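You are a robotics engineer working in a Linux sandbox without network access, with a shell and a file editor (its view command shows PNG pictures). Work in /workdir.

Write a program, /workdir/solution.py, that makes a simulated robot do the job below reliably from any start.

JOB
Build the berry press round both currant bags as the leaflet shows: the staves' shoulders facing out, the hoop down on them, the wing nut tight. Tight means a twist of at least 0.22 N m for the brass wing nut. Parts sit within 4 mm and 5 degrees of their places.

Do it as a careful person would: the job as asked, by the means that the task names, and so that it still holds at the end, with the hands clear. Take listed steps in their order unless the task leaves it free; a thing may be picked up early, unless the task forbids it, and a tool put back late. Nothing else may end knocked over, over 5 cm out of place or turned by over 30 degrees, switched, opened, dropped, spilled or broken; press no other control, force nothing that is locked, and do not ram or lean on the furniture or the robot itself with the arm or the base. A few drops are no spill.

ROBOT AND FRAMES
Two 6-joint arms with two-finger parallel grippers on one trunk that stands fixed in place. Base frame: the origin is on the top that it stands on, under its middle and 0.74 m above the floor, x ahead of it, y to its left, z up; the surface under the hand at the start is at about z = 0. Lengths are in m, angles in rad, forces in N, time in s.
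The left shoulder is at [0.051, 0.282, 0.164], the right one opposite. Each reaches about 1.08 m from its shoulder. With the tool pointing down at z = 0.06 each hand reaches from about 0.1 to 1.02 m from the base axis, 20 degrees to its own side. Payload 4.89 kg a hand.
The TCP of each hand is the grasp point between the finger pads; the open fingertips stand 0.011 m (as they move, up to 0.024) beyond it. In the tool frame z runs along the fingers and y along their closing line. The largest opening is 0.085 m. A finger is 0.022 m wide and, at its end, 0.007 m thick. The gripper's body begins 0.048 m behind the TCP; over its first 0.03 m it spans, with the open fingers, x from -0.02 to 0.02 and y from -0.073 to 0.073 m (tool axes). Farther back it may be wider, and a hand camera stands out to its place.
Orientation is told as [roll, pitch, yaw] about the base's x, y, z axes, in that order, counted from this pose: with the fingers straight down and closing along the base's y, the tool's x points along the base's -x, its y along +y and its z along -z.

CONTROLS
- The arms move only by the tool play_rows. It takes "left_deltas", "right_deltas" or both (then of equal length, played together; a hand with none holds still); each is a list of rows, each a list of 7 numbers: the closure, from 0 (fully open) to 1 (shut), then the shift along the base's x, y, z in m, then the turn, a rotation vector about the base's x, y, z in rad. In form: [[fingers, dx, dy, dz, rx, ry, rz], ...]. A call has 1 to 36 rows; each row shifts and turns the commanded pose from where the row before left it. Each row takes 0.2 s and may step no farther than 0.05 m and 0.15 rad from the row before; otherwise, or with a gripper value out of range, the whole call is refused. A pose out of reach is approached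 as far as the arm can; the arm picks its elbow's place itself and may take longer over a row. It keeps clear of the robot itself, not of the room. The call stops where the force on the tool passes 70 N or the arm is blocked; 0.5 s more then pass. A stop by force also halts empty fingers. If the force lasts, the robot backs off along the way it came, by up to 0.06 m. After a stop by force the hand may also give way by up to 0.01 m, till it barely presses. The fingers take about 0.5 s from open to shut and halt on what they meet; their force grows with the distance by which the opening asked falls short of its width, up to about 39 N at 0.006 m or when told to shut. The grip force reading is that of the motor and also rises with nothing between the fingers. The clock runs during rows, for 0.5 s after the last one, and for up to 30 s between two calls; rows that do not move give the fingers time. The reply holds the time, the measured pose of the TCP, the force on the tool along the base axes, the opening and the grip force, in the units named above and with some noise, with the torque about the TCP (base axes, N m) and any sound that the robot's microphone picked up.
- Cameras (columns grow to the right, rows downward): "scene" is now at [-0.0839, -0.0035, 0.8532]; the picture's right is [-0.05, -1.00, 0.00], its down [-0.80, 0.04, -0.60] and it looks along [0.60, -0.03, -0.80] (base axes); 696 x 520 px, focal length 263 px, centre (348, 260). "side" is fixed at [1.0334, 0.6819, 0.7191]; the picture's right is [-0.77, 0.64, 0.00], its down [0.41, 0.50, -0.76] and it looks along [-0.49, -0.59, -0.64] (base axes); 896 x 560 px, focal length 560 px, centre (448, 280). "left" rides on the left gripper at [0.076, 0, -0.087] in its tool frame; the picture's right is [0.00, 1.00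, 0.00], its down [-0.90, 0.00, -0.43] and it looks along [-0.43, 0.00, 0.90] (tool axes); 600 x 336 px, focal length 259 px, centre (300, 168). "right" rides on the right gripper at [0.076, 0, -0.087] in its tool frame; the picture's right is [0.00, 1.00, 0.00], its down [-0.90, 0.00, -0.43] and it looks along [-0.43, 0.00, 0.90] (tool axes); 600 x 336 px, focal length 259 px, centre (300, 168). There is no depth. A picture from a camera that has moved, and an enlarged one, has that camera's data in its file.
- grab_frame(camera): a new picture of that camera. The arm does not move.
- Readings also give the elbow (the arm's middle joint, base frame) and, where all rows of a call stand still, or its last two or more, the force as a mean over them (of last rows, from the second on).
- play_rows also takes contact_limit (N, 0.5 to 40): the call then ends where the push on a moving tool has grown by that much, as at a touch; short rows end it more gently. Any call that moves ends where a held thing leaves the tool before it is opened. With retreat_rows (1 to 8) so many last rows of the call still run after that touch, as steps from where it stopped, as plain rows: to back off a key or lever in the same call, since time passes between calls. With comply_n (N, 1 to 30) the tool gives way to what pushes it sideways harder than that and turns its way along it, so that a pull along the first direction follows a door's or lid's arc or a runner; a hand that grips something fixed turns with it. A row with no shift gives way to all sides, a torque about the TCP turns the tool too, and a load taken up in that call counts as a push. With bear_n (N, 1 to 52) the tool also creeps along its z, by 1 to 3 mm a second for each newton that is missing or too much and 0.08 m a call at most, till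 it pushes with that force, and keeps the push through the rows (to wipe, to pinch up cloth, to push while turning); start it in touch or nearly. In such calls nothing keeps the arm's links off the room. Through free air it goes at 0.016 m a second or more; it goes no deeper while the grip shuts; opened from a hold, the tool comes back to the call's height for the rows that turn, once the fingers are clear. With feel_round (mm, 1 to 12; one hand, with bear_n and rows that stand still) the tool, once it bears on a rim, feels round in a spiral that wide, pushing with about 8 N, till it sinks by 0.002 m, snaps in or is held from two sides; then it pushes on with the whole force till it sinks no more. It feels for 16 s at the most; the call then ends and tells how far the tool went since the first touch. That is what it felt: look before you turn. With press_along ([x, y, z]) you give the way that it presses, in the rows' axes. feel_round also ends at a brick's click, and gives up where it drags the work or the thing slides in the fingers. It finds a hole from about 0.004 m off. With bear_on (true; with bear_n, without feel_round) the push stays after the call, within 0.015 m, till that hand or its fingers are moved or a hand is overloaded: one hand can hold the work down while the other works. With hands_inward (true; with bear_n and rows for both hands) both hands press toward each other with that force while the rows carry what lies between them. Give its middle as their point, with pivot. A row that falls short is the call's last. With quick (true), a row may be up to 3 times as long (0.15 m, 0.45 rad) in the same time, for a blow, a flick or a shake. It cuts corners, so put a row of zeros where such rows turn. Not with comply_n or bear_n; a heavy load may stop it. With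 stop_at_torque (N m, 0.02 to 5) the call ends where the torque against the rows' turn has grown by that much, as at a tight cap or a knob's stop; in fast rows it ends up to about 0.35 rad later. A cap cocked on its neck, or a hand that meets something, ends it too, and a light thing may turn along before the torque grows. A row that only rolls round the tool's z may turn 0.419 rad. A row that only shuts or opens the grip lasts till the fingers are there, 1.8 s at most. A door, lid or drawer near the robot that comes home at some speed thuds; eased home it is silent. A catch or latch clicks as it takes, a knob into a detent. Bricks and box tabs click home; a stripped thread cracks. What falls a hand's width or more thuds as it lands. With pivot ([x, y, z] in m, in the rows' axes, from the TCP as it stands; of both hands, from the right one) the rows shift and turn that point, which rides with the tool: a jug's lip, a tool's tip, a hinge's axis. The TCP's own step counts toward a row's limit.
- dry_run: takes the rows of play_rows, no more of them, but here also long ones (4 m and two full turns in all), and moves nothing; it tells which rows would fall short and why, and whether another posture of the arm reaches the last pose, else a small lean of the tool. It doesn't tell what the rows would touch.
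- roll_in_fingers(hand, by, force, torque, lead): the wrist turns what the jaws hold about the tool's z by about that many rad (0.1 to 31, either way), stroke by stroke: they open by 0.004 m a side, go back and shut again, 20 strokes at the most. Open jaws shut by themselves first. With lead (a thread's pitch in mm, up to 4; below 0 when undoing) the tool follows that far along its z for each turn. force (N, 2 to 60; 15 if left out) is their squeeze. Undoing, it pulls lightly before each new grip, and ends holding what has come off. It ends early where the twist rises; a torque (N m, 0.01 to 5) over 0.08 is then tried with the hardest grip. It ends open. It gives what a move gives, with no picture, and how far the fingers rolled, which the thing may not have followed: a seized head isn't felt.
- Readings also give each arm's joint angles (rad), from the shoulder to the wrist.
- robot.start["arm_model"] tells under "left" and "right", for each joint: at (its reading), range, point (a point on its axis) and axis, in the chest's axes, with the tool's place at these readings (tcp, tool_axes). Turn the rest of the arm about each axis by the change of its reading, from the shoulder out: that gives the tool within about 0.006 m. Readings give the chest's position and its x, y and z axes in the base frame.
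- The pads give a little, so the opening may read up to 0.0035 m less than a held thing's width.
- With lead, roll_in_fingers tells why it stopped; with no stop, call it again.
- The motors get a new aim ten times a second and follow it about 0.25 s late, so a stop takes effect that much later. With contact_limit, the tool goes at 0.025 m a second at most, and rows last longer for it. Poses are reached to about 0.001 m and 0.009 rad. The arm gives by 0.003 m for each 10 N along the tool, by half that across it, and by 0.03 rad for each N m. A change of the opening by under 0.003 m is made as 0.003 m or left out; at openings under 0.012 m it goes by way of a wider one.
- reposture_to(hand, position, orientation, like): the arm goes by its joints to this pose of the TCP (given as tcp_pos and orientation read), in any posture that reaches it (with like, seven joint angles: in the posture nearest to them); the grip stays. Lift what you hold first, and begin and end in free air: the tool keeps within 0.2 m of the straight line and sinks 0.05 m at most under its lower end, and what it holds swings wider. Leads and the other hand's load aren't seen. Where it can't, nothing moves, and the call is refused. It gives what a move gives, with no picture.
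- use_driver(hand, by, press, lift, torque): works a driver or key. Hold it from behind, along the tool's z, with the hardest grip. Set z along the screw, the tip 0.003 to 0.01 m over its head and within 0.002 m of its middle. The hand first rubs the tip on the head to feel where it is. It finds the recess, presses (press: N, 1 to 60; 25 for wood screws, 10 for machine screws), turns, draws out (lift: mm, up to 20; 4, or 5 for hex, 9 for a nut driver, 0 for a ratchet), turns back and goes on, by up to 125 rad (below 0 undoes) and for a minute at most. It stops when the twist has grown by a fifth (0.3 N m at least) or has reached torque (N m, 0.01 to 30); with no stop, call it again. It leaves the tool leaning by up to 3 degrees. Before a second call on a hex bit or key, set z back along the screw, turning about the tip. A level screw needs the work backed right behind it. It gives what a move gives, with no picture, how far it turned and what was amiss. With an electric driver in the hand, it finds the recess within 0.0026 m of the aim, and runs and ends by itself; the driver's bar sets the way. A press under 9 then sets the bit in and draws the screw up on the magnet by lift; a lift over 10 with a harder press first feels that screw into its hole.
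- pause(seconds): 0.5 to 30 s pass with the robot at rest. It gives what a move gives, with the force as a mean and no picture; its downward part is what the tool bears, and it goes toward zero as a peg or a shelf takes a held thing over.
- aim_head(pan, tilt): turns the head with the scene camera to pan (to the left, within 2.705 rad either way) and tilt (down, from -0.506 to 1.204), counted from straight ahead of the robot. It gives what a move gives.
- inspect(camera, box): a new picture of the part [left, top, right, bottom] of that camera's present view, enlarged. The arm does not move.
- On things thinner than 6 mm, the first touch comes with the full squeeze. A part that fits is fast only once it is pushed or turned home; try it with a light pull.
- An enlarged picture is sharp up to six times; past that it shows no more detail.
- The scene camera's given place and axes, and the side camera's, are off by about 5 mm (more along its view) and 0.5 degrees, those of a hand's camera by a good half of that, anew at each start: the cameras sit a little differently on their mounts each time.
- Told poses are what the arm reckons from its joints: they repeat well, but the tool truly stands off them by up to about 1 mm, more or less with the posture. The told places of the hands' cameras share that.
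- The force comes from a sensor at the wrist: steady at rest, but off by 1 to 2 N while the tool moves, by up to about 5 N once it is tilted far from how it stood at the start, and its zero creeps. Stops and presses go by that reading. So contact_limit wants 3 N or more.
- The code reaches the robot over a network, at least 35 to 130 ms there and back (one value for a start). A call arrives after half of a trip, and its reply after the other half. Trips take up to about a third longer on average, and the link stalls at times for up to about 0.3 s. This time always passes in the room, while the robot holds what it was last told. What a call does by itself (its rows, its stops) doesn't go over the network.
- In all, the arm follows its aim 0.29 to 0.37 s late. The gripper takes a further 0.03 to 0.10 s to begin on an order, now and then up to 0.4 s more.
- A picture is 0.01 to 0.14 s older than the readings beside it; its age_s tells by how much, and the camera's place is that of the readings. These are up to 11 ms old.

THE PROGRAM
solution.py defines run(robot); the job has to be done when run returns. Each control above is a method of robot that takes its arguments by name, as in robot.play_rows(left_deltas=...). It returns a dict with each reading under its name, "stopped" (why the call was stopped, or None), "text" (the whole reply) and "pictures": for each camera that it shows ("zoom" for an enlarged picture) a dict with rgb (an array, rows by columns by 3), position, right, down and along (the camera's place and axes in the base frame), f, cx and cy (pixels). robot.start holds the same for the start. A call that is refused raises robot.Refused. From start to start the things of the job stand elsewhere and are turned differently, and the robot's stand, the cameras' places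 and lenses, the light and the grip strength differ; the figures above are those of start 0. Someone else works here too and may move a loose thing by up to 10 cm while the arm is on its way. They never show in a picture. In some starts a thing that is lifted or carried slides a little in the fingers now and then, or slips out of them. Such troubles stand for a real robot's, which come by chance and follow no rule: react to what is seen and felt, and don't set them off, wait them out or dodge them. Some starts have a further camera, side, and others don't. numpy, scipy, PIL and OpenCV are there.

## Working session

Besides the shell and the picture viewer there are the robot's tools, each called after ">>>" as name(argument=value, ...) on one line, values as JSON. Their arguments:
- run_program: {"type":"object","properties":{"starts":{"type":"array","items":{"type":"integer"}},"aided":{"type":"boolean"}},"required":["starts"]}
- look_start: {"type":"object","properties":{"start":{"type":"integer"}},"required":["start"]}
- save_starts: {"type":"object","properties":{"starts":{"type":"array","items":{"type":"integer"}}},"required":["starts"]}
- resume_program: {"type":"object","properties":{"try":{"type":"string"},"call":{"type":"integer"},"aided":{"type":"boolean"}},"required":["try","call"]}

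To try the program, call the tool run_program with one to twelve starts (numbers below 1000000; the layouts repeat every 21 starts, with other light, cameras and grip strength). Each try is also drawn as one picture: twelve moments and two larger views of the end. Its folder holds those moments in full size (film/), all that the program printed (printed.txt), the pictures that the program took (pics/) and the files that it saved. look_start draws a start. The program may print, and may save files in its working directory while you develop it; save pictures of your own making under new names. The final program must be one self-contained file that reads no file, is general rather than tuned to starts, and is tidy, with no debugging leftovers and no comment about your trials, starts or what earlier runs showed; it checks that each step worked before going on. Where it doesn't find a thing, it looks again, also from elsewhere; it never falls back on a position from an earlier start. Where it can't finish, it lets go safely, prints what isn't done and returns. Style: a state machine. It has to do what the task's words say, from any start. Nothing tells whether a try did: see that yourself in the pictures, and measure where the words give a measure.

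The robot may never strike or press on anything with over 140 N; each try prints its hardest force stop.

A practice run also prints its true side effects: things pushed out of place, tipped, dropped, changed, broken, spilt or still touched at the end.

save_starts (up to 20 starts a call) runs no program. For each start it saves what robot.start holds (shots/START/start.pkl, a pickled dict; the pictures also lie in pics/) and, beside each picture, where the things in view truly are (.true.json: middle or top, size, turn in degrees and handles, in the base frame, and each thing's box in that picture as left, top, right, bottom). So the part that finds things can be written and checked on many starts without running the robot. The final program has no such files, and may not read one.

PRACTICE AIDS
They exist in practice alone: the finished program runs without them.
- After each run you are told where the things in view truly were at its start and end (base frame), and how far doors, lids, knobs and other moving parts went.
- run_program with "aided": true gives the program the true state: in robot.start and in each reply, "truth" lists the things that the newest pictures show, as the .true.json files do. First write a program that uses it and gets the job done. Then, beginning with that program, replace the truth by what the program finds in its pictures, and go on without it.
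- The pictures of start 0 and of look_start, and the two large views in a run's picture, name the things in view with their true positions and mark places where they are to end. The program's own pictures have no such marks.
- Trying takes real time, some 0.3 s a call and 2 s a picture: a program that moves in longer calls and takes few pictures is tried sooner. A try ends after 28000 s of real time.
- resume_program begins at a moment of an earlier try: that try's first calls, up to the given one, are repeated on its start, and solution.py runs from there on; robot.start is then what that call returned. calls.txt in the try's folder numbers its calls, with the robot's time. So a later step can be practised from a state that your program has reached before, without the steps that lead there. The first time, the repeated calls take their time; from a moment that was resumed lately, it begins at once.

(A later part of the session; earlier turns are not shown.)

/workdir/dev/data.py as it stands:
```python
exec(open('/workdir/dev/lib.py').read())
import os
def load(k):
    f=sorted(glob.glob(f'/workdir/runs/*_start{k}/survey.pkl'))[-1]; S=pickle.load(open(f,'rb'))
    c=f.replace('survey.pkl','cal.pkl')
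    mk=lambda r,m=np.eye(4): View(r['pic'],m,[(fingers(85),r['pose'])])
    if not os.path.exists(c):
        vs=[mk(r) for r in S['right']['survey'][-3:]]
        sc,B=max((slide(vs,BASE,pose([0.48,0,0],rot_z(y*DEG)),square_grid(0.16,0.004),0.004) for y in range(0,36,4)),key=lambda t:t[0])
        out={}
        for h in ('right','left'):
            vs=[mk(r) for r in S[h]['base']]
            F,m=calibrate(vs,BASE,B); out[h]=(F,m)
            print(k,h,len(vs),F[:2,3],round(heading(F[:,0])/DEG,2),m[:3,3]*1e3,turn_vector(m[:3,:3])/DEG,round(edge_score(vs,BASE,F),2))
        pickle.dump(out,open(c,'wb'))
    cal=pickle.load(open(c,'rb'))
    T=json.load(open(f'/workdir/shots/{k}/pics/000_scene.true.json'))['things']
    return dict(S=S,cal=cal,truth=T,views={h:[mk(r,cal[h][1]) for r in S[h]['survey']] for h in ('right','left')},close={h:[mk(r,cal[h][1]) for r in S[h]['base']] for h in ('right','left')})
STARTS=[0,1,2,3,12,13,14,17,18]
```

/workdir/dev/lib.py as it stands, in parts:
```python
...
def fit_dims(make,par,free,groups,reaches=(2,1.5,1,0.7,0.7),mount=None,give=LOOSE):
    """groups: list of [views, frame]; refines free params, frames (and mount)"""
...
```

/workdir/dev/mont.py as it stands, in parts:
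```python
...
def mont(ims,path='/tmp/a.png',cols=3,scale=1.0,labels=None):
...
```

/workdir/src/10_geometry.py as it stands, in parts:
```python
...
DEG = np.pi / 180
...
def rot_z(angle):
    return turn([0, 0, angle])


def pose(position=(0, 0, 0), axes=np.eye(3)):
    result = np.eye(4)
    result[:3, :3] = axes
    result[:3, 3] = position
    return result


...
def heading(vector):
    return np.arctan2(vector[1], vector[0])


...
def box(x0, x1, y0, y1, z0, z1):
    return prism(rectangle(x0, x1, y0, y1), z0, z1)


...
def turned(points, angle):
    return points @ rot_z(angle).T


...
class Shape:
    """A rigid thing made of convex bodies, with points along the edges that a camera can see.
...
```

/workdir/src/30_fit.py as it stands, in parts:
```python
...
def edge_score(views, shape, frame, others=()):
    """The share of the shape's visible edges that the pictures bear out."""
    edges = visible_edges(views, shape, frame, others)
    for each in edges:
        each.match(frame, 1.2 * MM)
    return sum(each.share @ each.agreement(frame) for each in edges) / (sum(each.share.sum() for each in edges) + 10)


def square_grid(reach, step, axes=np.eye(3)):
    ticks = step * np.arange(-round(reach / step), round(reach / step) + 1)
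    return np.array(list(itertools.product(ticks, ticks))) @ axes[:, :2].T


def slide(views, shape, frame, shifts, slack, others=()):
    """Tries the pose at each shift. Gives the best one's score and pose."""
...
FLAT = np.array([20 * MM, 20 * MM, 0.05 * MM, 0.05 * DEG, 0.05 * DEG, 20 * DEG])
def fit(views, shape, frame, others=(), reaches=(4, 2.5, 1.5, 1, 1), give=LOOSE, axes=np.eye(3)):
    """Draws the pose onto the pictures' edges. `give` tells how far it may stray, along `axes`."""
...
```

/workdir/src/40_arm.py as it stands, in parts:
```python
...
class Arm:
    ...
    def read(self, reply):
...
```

View /tmp/a.png

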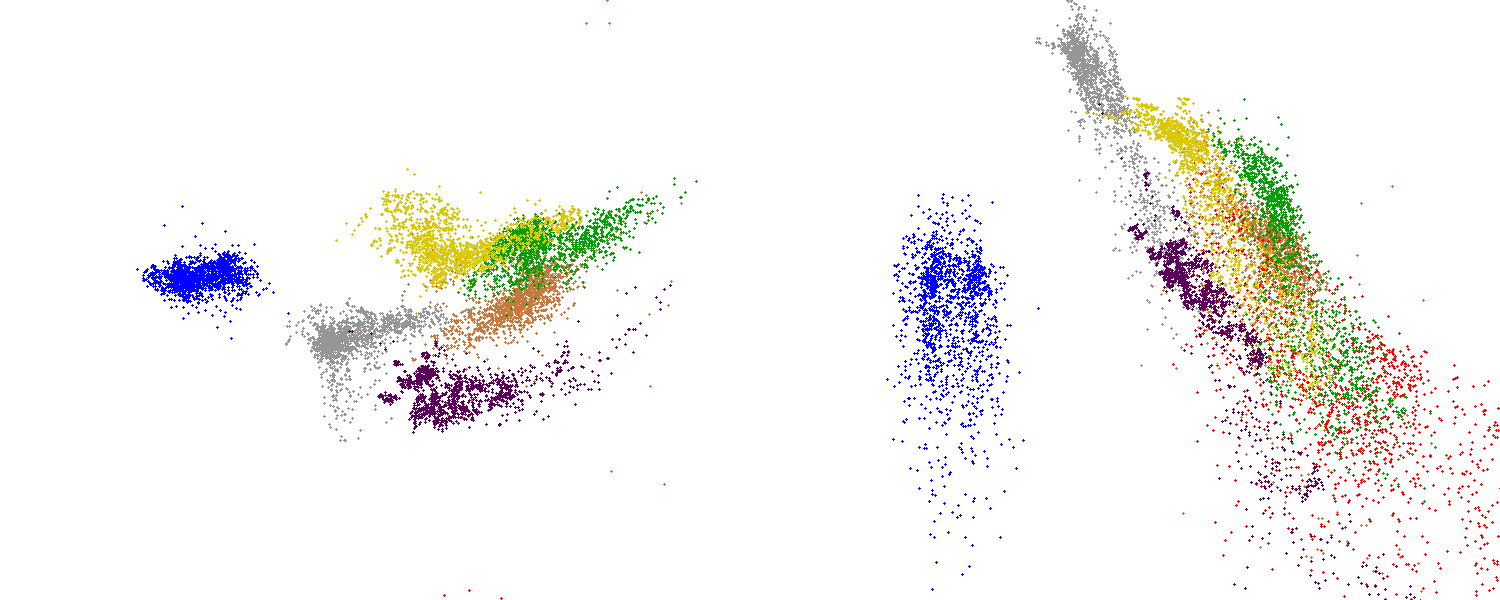

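```bash
cd /workdir; cat > /tmp/t.py <<'E'
exec(open('/workdir/dev/data.py').read())
def rack(p):
    return dict(bodies=[box(-p['a'],p['a'],-p['b'],p['b'],0,p['t'])]+[box(p[k]-p['w'],p[k]+p['w'],-p['l'],p['l'],p['t'],p['h']) for k in ('r0','r1','r2','r3')],spacing=6,skin=30)
pr=dict(a=135,b=145,t=8,r0=-123,r1=-97,r2=-58,r3=-32,w=2.5,l=134,h=20)
def tray(p):
    return dict(bodies=[box(-p['a'],p['a'],-p['b'],p['b'],0,p['t'])]+[turned(box(p['r0'],p['r1'],-p['w'],p['w'],p['t'],p['h']),k*np.pi/2)+[p['cx'],p['cy'],0] for k in range(4)],spacing=3,skin=30)
pt=dict(a=135,b=145,t=8,cx=-53,cy=-65,r0=61,r1=84,w=5,h=16.4)
G={'right':[],'left':[]}
for k in (0,3,12,13,14,18):
    d=load(k)
    for h,s,sh in (('right',-1,Shape(**rack(pr))),('left',1,Shape(**tray(pt)))):
        vs=d['views'][h]; t=time.time()
        sc,F=max((slide(vs[1:4],sh,pose([0.51,0.33*s,0],rot_z(y*DEG)),square_grid(0.16,0.004),0.003) for y in range(-6,7,2)),key=lambda t:t[0])
        F=fit(vs,sh,F,give=FLAT); print(k,h,round(sc,2),F[:2,3],round(heading(F[:,0])/DEG,1),round(edge_score(vs,sh,F),2),round(time.time()-t,1))
        G[h].append([vs,F])
fit_dims(rack,pr,list(pr),G['right'],reaches=(3,2,1.5,1),give=FLAT)
fit_dims(tray,pt,list(pt),G['left'],reaches=(4,3,2,1.5,1),give=FLAT)
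d=load(0)
for h,pts in (('right',[[0.64,-0.295,0.015]]),('left',[])):
    pass
v=d['views']['left'][2]; v2=d['views']['right'][2]
ims=[]
for vv in (v,v2):
    c=np.log(cv2.GaussianBlur(vv.rgb.astype(np.float32),(0,0),1.2)+5)
    f=np.dstack([c.mean(2),c[...,0]-c[...,2],2*c[...,1]-c[...,0]-c[...,2]])
    x=f.reshape(-1,3); ref=np.median(x[(x[:,1]>0.3)&(x[:,2]>-0.3)],0); f=f-ref
    ims+=[vv.rgb]+[cv2.applyColorMap(np.clip(128+(f[...,i]-o)*g,0,255).astype(np.uint8),cv2.COLORMAP_JET)[...,::-1] for i,o,g in ((0,-0.3,128),(1,-0.3,128),(2,0,400))]
mont([i[100:560,300:900] for i in ims],cols=4,scale=0.64)
E
python /tmp/t.py
```

```text
0 right 0.84 [ 0.5258 -0.3188] 1.7 0.62 1.3
0 left 0.8 [0.5126 0.3068] -0.1 0.58 1.1
3 right 0.83 [ 0.5116 -0.2052] 0.1 0.64 1.2
3 left 0.79 [0.5107 0.4048] 4.8 0.63 1.2
12 right 0.86 [ 0.5123 -0.3047] 0.2 0.64 1.4
12 left 0.76 [0.5141 0.306 ] 0.3 0.56 1.2
13 right 0.86 [ 0.512  -0.2047] 0.2 0.64 1.3
13 left 0.79 [0.5015 0.4116] 0.3 0.6 1.2
14 right 0.85 [ 0.5116 -0.3049] 0.3 0.62 1.2
14 left 0.73 [0.5143 0.3096] 1.1 0.54 1.2
18 right 0.86 [ 0.5121 -0.3542] -0.3 0.62 1.3
18 left 0.74 [0.5313 0.2515] -7.7 0.55 1.1
rms 0.299 {'a': 134.63, 'b': 144.54, 't': 7.63, 'r0': -122.8, 'r1': -97.33, 'r2': -57.72, 'r3': -32.2, 'w': 2.81, 'l': 134.69, 'h': 19.99}
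rms 0.255 {'a': 134.7, 'b': 144.69, 't': 7.05, 'cx': -51.94, 'cy': -62.02, 'r0': 60.33, 'r1': 81.03, 'w': 4.58, 'h': 15.23}
```

View /tmp/a.png

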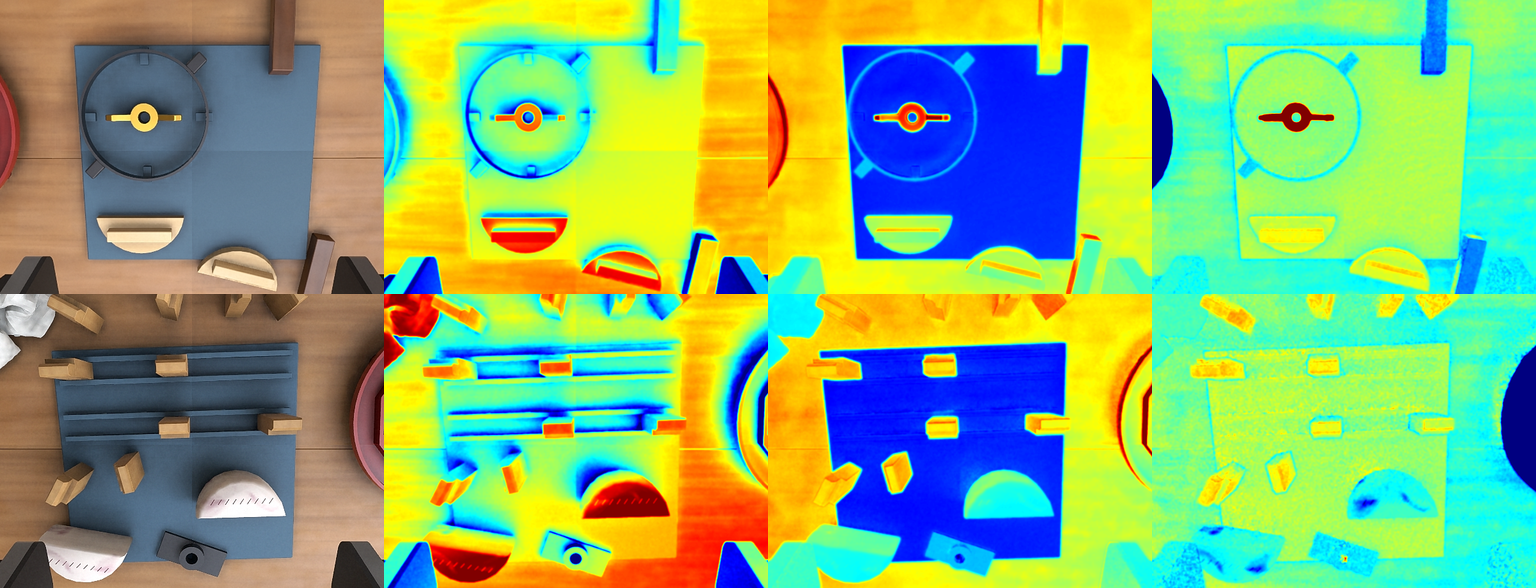

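```bash
cd /workdir; ls; ls src dev; wc -l src/*.py dev/*.py
```

```text
build.sh
dev
pics
runs
shots
solution.py
src
start0
dev:
S4.pkl
S5.pkl
S6.pkl
basemake.py
cal0.pkl
cal2.pkl
caltest.py
collect.py
data.py
grid.py
leaf.pkl
leaf.py
lib.py
mont.py
x0.py

src:
10_geometry.py
20_parts.py
30_fit.py
40_arm.py
45_room.py
  237 src/10_geometry.py
   67 src/20_parts.py
  237 src/30_fit.py
  131 src/40_arm.py
  115 src/45_room.py
    7 dev/basemake.py
   34 dev/caltest.py
   79 dev/collect.py
   19 dev/data.py
   23 dev/grid.py
   19 dev/leaf.py
   49 dev/lib.py
   12 dev/mont.py
   31 dev/x0.py
 1060 total
```

```bash
cd /workdir; cat src/10_geometry.py src/20_parts.py
```

```text
"""Builds the berry press round its two currant bags.

The hand cameras find each part by its colour and fit a model of its edges to the pictures.
A planner picks grasps and paths that keep the hand clear of everything known. A state machine
takes the parts in the leaflet's order and looks at each one before it goes on.
"""
import functools
import itertools

import cv2
import numpy as np
from scipy import ndimage
from scipy.spatial import ConvexHull, cKDTree
from scipy.spatial.transform import Rotation

MM = 1e-3
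DEG = np.pi / 180
UP = np.array([0.0, 0.0, 1.0])


# ---------------------------------------------------------------- poses

def turn(vector):
    return cv2.Rodrigues(np.asarray(vector, float))[0]


def turn_vector(matrix):
    return Rotation.from_matrix(matrix).as_rotvec()


def rot_x(angle):
    return turn([angle, 0, 0])


def rot_y(angle):
    return turn([0, angle, 0])


def rot_z(angle):
    return turn([0, 0, angle])


def pose(position=(0, 0, 0), axes=np.eye(3)):
    result = np.eye(4)
    result[:3, :3] = axes
    result[:3, 3] = position
    return result


def inverse(frame):
    return pose(-frame[:3, :3].T @ frame[:3, 3], frame[:3, :3].T)


def carry(frame, points):
    return np.asarray(points) @ frame[:3, :3].T + frame[:3, 3]


def shifted(frame, shift):
    return pose(frame[:3, 3] + shift, frame[:3, :3])


def apart(first, second):
    """Distance and angle between two poses."""
    cosine = (np.trace(first[:3, :3].T @ second[:3, :3]) - 1) / 2
    return np.linalg.norm(first[:3, 3] - second[:3, 3]), np.arccos(np.clip(cosine, -1, 1))


def unit(vectors):
    return vectors / np.maximum(np.linalg.norm(vectors, axis=-1, keepdims=True), 1e-12)


def wrap(angle):
    return (angle + np.pi) % (2 * np.pi) - np.pi


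def heading(vector):
    return np.arctan2(vector[1], vector[0])


def tilt_of(frame):
    return np.arccos(np.clip(frame[2, 2], -1, 1))


def levelling(direction, goal=UP):
    """The least turn that takes a direction to the goal."""
    axis = np.cross(direction, goal)
    angle = np.arctan2(np.linalg.norm(axis), direction @ goal)
    return turn(unit(axis) * angle) if np.linalg.norm(axis) > 1e-9 else rot_x(angle)


# ---------------------------------------------------------------- shapes (outlines in mm)

def circle(radius, corners=32, phase=0.0):
    angles = phase + np.arange(corners) * 2 * np.pi / corners
    return radius * np.column_stack([np.cos(angles), np.sin(angles)])


def rectangle(x0, x1, y0, y1):
    return np.array([[x0, y0], [x1, y0], [x1, y1], [x0, y1]], float)


def half_round(radius, flat, corners):
    angles = np.linspace(np.arcsin(flat / radius), np.pi - np.arcsin(flat / radius), corners)
    return radius * np.column_stack([np.cos(angles), np.sin(angles)])


def layer(outline, z):
    return np.column_stack([outline, np.full(len(outline), z)])


def prism(outline, z0, z1):
    return np.vstack([layer(outline, z0), layer(outline, z1)])


def box(x0, x1, y0, y1, z0, z1):
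    return prism(rectangle(x0, x1, y0, y1), z0, z1)


def slab(profile, y0, y1):
    """An outline in x and z, drawn out along y."""
    return prism(np.array(profile, float), y0, y1)[:, [0, 2, 1]]


def turned(points, angle):
    return points @ rot_z(angle).T


class Solid:
    """A convex body: its corners, its face planes and its edges with the two faces of each."""

    def __init__(self, corners):
        self.corners = np.asarray(corners, float)
        hull = ConvexHull(self.corners)
        same = np.abs(hull.equations[:, None] - hull.equations[None]).max(2) < 1e-6
        face = same.argmax(1)
        self.planes = hull.equations[np.unique(face)]
        self.triangles = self.corners[hull.simplices]
        self.edges = [(*np.delete(hull.simplices[i], k), hull.equations[i, :3], hull.equations[j, :3])
                      for i, row in enumerate(hull.neighbors) for k, j in enumerate(row)
                      if i < j and face[i] != face[j]]
        self.middle = self.corners.mean(0)
        self.radius = np.linalg.norm(self.corners - self.middle, axis=1).max()

    def distance(self, points):
        return (points @ self.planes[:, :3].T + self.planes[:, 3]).max(-1)

    def hides(self, eye, points):
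        """Which of the sight lines from the eye to the points pass through the body."""
        rays = points - eye
        reach = np.clip(rays @ (self.middle - eye) / (rays * rays).sum(1), 0, 1)
        hidden = np.linalg.norm(eye + reach[:, None] * rays - self.middle, axis=1) < self.radius
        if hidden.any():
            height = self.planes[:, :3] @ eye + self.planes[:, 3]
            rate = rays[hidden] @ self.planes[:, :3].T
            crossing = -height / np.where(np.abs(rate) < 1e-12, 1e-12, rate)
            enter = np.where(rate <= -1e-12, crossing, 0).max(1)
            leave = np.where(rate > -1e-12, crossing, 1).min(1)
            hidden[hidden] = np.maximum(enter, 0) < np.minimum(leave, 1)
        return hidden

    def surface(self, spacing):
        points = []
        for a, b, c in self.triangles:
            a, b, c = min([(a, b, c), (b, c, a), (c, a, b)], key=lambda t: np.linalg.norm(t[1] - t[2]))
            rows = int(max(np.linalg.norm(b - a), np.linalg.norm(c - a)) / spacing) + 2
            for share in np.linspace(0, 1, rows):
                count = int(share * np.linalg.norm(c - b) / spacing) + 2
                points.append(np.linspace(a + share * (b - a), a + share * (c - a), count))
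        return np.vstack(points)


def thinned(points, spacing):
    return points[np.sort(np.unique(np.round(points / spacing).astype(int), axis=0, return_index=True)[1])]


class Shape:
    """A rigid thing made of convex bodies, with points along the edges that a camera can see.

    `bodies` show their edges, `plain` bodies only take up room, and `rims` are further closed
    edges on faces that look up.
    """

    def __init__(self, bodies, rims=(), plain=(), spacing=2.5, skin=3.0):
        self.solids = [Solid(np.asarray(body) * MM) for body in (*bodies, *plain)]
        self.vertices = np.vstack([*bodies, *rims]) * MM
        self.corners = np.vstack([solid.corners for solid in self.solids])
        edges, first = [], 0
        for solid in self.solids[:len(bodies)]:
            edges += [(first + a, first + b, one, other) for a, b, one, other in solid.edges]
            first += len(solid.corners)
        for rim in rims:
            edges += [(first + k, first + (k + 1) % len(rim), UP, UP) for k in range(len(rim))]
            first += len(rim)
        self._sample(edges, spacing * MM)
        self.middle = (self.corners.min(0) + self.corners.max(0)) / 2
        self.radius = np.linalg.norm(self.corners - self.middle, axis=1).max()
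        surface = np.vstack([solid.surface(0.7 * skin * MM) for solid in self.solids])
        self.skin = thinned(np.vstack([self.corners, surface]), skin * MM)

    def _sample(self, edges, spacing):
        rows = []
        for a, b, one, other in edges:
            count = max(1, round(np.linalg.norm(self.vertices[b] - self.vertices[a]) / spacing))
            rows += [(a, b, (k + 0.5) / count, *one, *other) for k in range(count)]
        rows = np.array(rows)
        ends, share, one, other = rows[:, :2].astype(int), rows[:, 2:3], rows[:, 3:6], rows[:, 6:9]
        start, end = self.vertices[ends[:, 0]], self.vertices[ends[:, 1]]
        points = start + share * (end - start)
        bend = (one * other).sum(1, keepdims=True)
        along_one, along_other = unit(bend * one - other), unit(bend * other - one)
        covered_one = self.distance(points + 0.1 * MM * one + 0.2 * MM * along_one) < 0
        covered_other = self.distance(points + 0.1 * MM * other + 0.2 * MM * along_other) < 0
        inner = self.distance(points + 0.2 * MM * (one + other)) < 0
        keep = ~(covered_one | covered_other) | (inner & (covered_one != covered_other))
        lift = np.where(covered_one[:, None], other - one, np.where(covered_other[:, None], one - other, one + other))
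        self.ends, self.share = ends[keep], share[keep]
        self.points, self.tangents = points[keep], unit(end - start)[keep]
        self.one, self.other, self.lift = one[keep], other[keep], unit(lift)[keep]
        self.rounded = ((bend[:, 0] > np.cos(24 * DEG)) & (bend[:, 0] < 1 - 1e-9))[keep]

    def distance(self, points):
        return np.min([solid.distance(points) for solid in self.solids], axis=0)

    def hides(self, eye, points):
        hidden = np.zeros(len(points), bool)
        for solid in self.solids:
            hidden |= solid.hides(eye, points)
        return hidden

    def seen_from(self, eye):
        """The indices of the edge points that show from the eye (in the shape's own frame)."""
        sight = unit(eye - self.points)
        one, other = (self.one * sight).sum(1), (self.other * sight).sum(1)
        shows = np.where(self.rounded, one * other < 0, np.maximum(one, other) > 0.03)
        shows &= np.abs((self.tangents * sight).sum(1)) < 0.985
        index = np.flatnonzero(shows)
        return index[~self.hides(eye, self.points[index] + 0.3 * MM * self.lift[index])]


# ---------------------------------------------------------------- the parts (mm, each on its own foot)

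def decagon(apothem):
    return circle(apothem / np.cos(18 * DEG), 10, 18 * DEG)


def ring(inner, outer, z0, z1, pieces):
    ends = [(circle(inner, pieces)[[k - 1, k]], circle(outer, pieces)[[k - 1, k]]) for k in range(pieces)]
    return [prism(np.vstack(pair), z0, z1) for pair in ends]


SPINDLE = np.vstack([prism(circle(7, 16), 41, 195), layer(circle(5, 16), 197)])
SPOUT = box(-12, 12, -128, -107, 28, 40.4)
BASE = Shape(
    [SPINDLE],
    rims=[layer(circle(108, 64), 40.4), layer(circle(104, 64), 40.4), layer(decagon(80.4), 46.4), layer(decagon(53.9), 46.4),
          *(turned(layer(rectangle(57.7, 76.2, -15.2, 15.2), 46.4), k * 36 * DEG) for k in range(10))],
    plain=[prism(circle(108), 0, 40.4), prism(decagon(80.4), 31, 46.4), SPOUT], skin=12)
RIB_AND_SPOUT = Shape([box(-53, 53, -5, 5, 31, 41), SPOUT], plain=[SPINDLE], skin=12)

STAVE = Shape([np.vstack([layer(rectangle(-7, 7, -13, 13), 0), box(-9, 9, -15, 15, 2, 74)]),
               np.vstack([box(-9, 3, -15, 15, 74, 91), layer(rectangle(-7.3, 0.2, -14, 14), 96)])], spacing=2)
BAG = Shape([np.vstack([layer(half_round(47, 11.3, 15), 0), prism(half_round(51.3, 7.5, 15), 8, 60),
                        layer(half_round(49.5, 8.3, 15), 70)])], skin=4)
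BOARD = Shape([prism(half_round(55.8, 8, 15), 0, 12), box(-40, 40, 21, 35, 12, 28)])
BLOCK = Shape([box(-45, 45, -12, 12, 0, 24)])
PLATE = Shape([box(-42.7, 42.7, -17.8, 17.8, 0, 6), prism(circle(16, 20), 6, 18)], rims=[layer(circle(7.5, 16), 18)], spacing=2)
WING = slab([(13, 3.5), (30.2, 6.8), (43.6, 16.8), (43.6, 27.4), (36.4, 32), (13, 20.6)], -3.2, 3.2)
NUT = Shape([prism(circle(16, 20), 0, 22), WING, turned(WING, np.pi)], rims=[layer(circle(7.3, 16), 22)], spacing=2)
EAR = box(74.5, 96.4, -7, 7, 1.2, 14.8)
HOOP = Shape([*ring(72.3, 75.3, 0, 16, 32), EAR, turned(EAR, np.pi)], spacing=4)

LEAFLET = Shape([slab([(0, 0), (-143, 267.5), (-145, 266.5), (-2, 0)], -210, 210), box(-195, -2, -210, 210, 0, 1.5)],
                spacing=8, skin=8)
BEHIND = Shape([box(-200, -175, -900, 900, 100, 280), box(-90, -40, -20, 20, 100, 850)], spacing=500, skin=15)
MAT = box(-135, 135, -145, 145, 0, 8)


# ---------------------------------------------------------------- the hand (mm, in the tool's frame)

WIDEST = 85.3 * MM


def fingertip(width):
    """How far the fingertips stand beyond the TCP at an opening (m)."""
    return np.sqrt(0.0571 ** 2 - (width / 2 - 0.0049) ** 2) - 0.032


@functools.lru_cache(maxsize=None)
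def fingers(width_mm):
    gap, tip = width_mm / 2, fingertip(width_mm * MM) / MM
    elbow = [(58 + width_mm / 6, -62 - width_mm / 4), (58 + width_mm / 6, -76 - width_mm / 4)]
    across = [(11, [(gap, tip), (gap + 7, tip), (gap + 7, tip - 37.5), (gap, tip - 37.5)]),
              (7.5, [(gap + 7, tip - 6.5), (gap + 14, tip - 6.5), (gap + 14, tip - 40), (gap + 7, tip - 40)]),
              (14, [(gap + 3, tip - 37), (gap + 32, tip - 37), *elbow, (gap + 3, tip - 52)]),
              (19.5, [(gap + 2, tip - 38), (gap + 14, tip - 38), (20, -84), (6, -84)])]
    bodies = [slab(profile, -half, half)[:, [1, 0, 2]] for half, profile in across]
    return Shape([*bodies, *(body * [1, -1, 1] for body in bodies)], spacing=50, skin=4)


PALM = Shape([np.vstack([layer(rectangle(-20, 20, -22, 22), -48), box(-33, 33, -43, 43, -101, -78)]),
              prism(circle(40, 12), -165, -101), box(-57, -30, -20, 20, -123, -82),
              box(64, 99, -14, 14, -117, -81), box(30, 90, -14, 14, -140, -108)], spacing=50, skin=9)
LENS = np.array([0.076, 0.0, -0.087])
SIGHT = unit(np.array([-0.431, 0.0, 0.902]))
```

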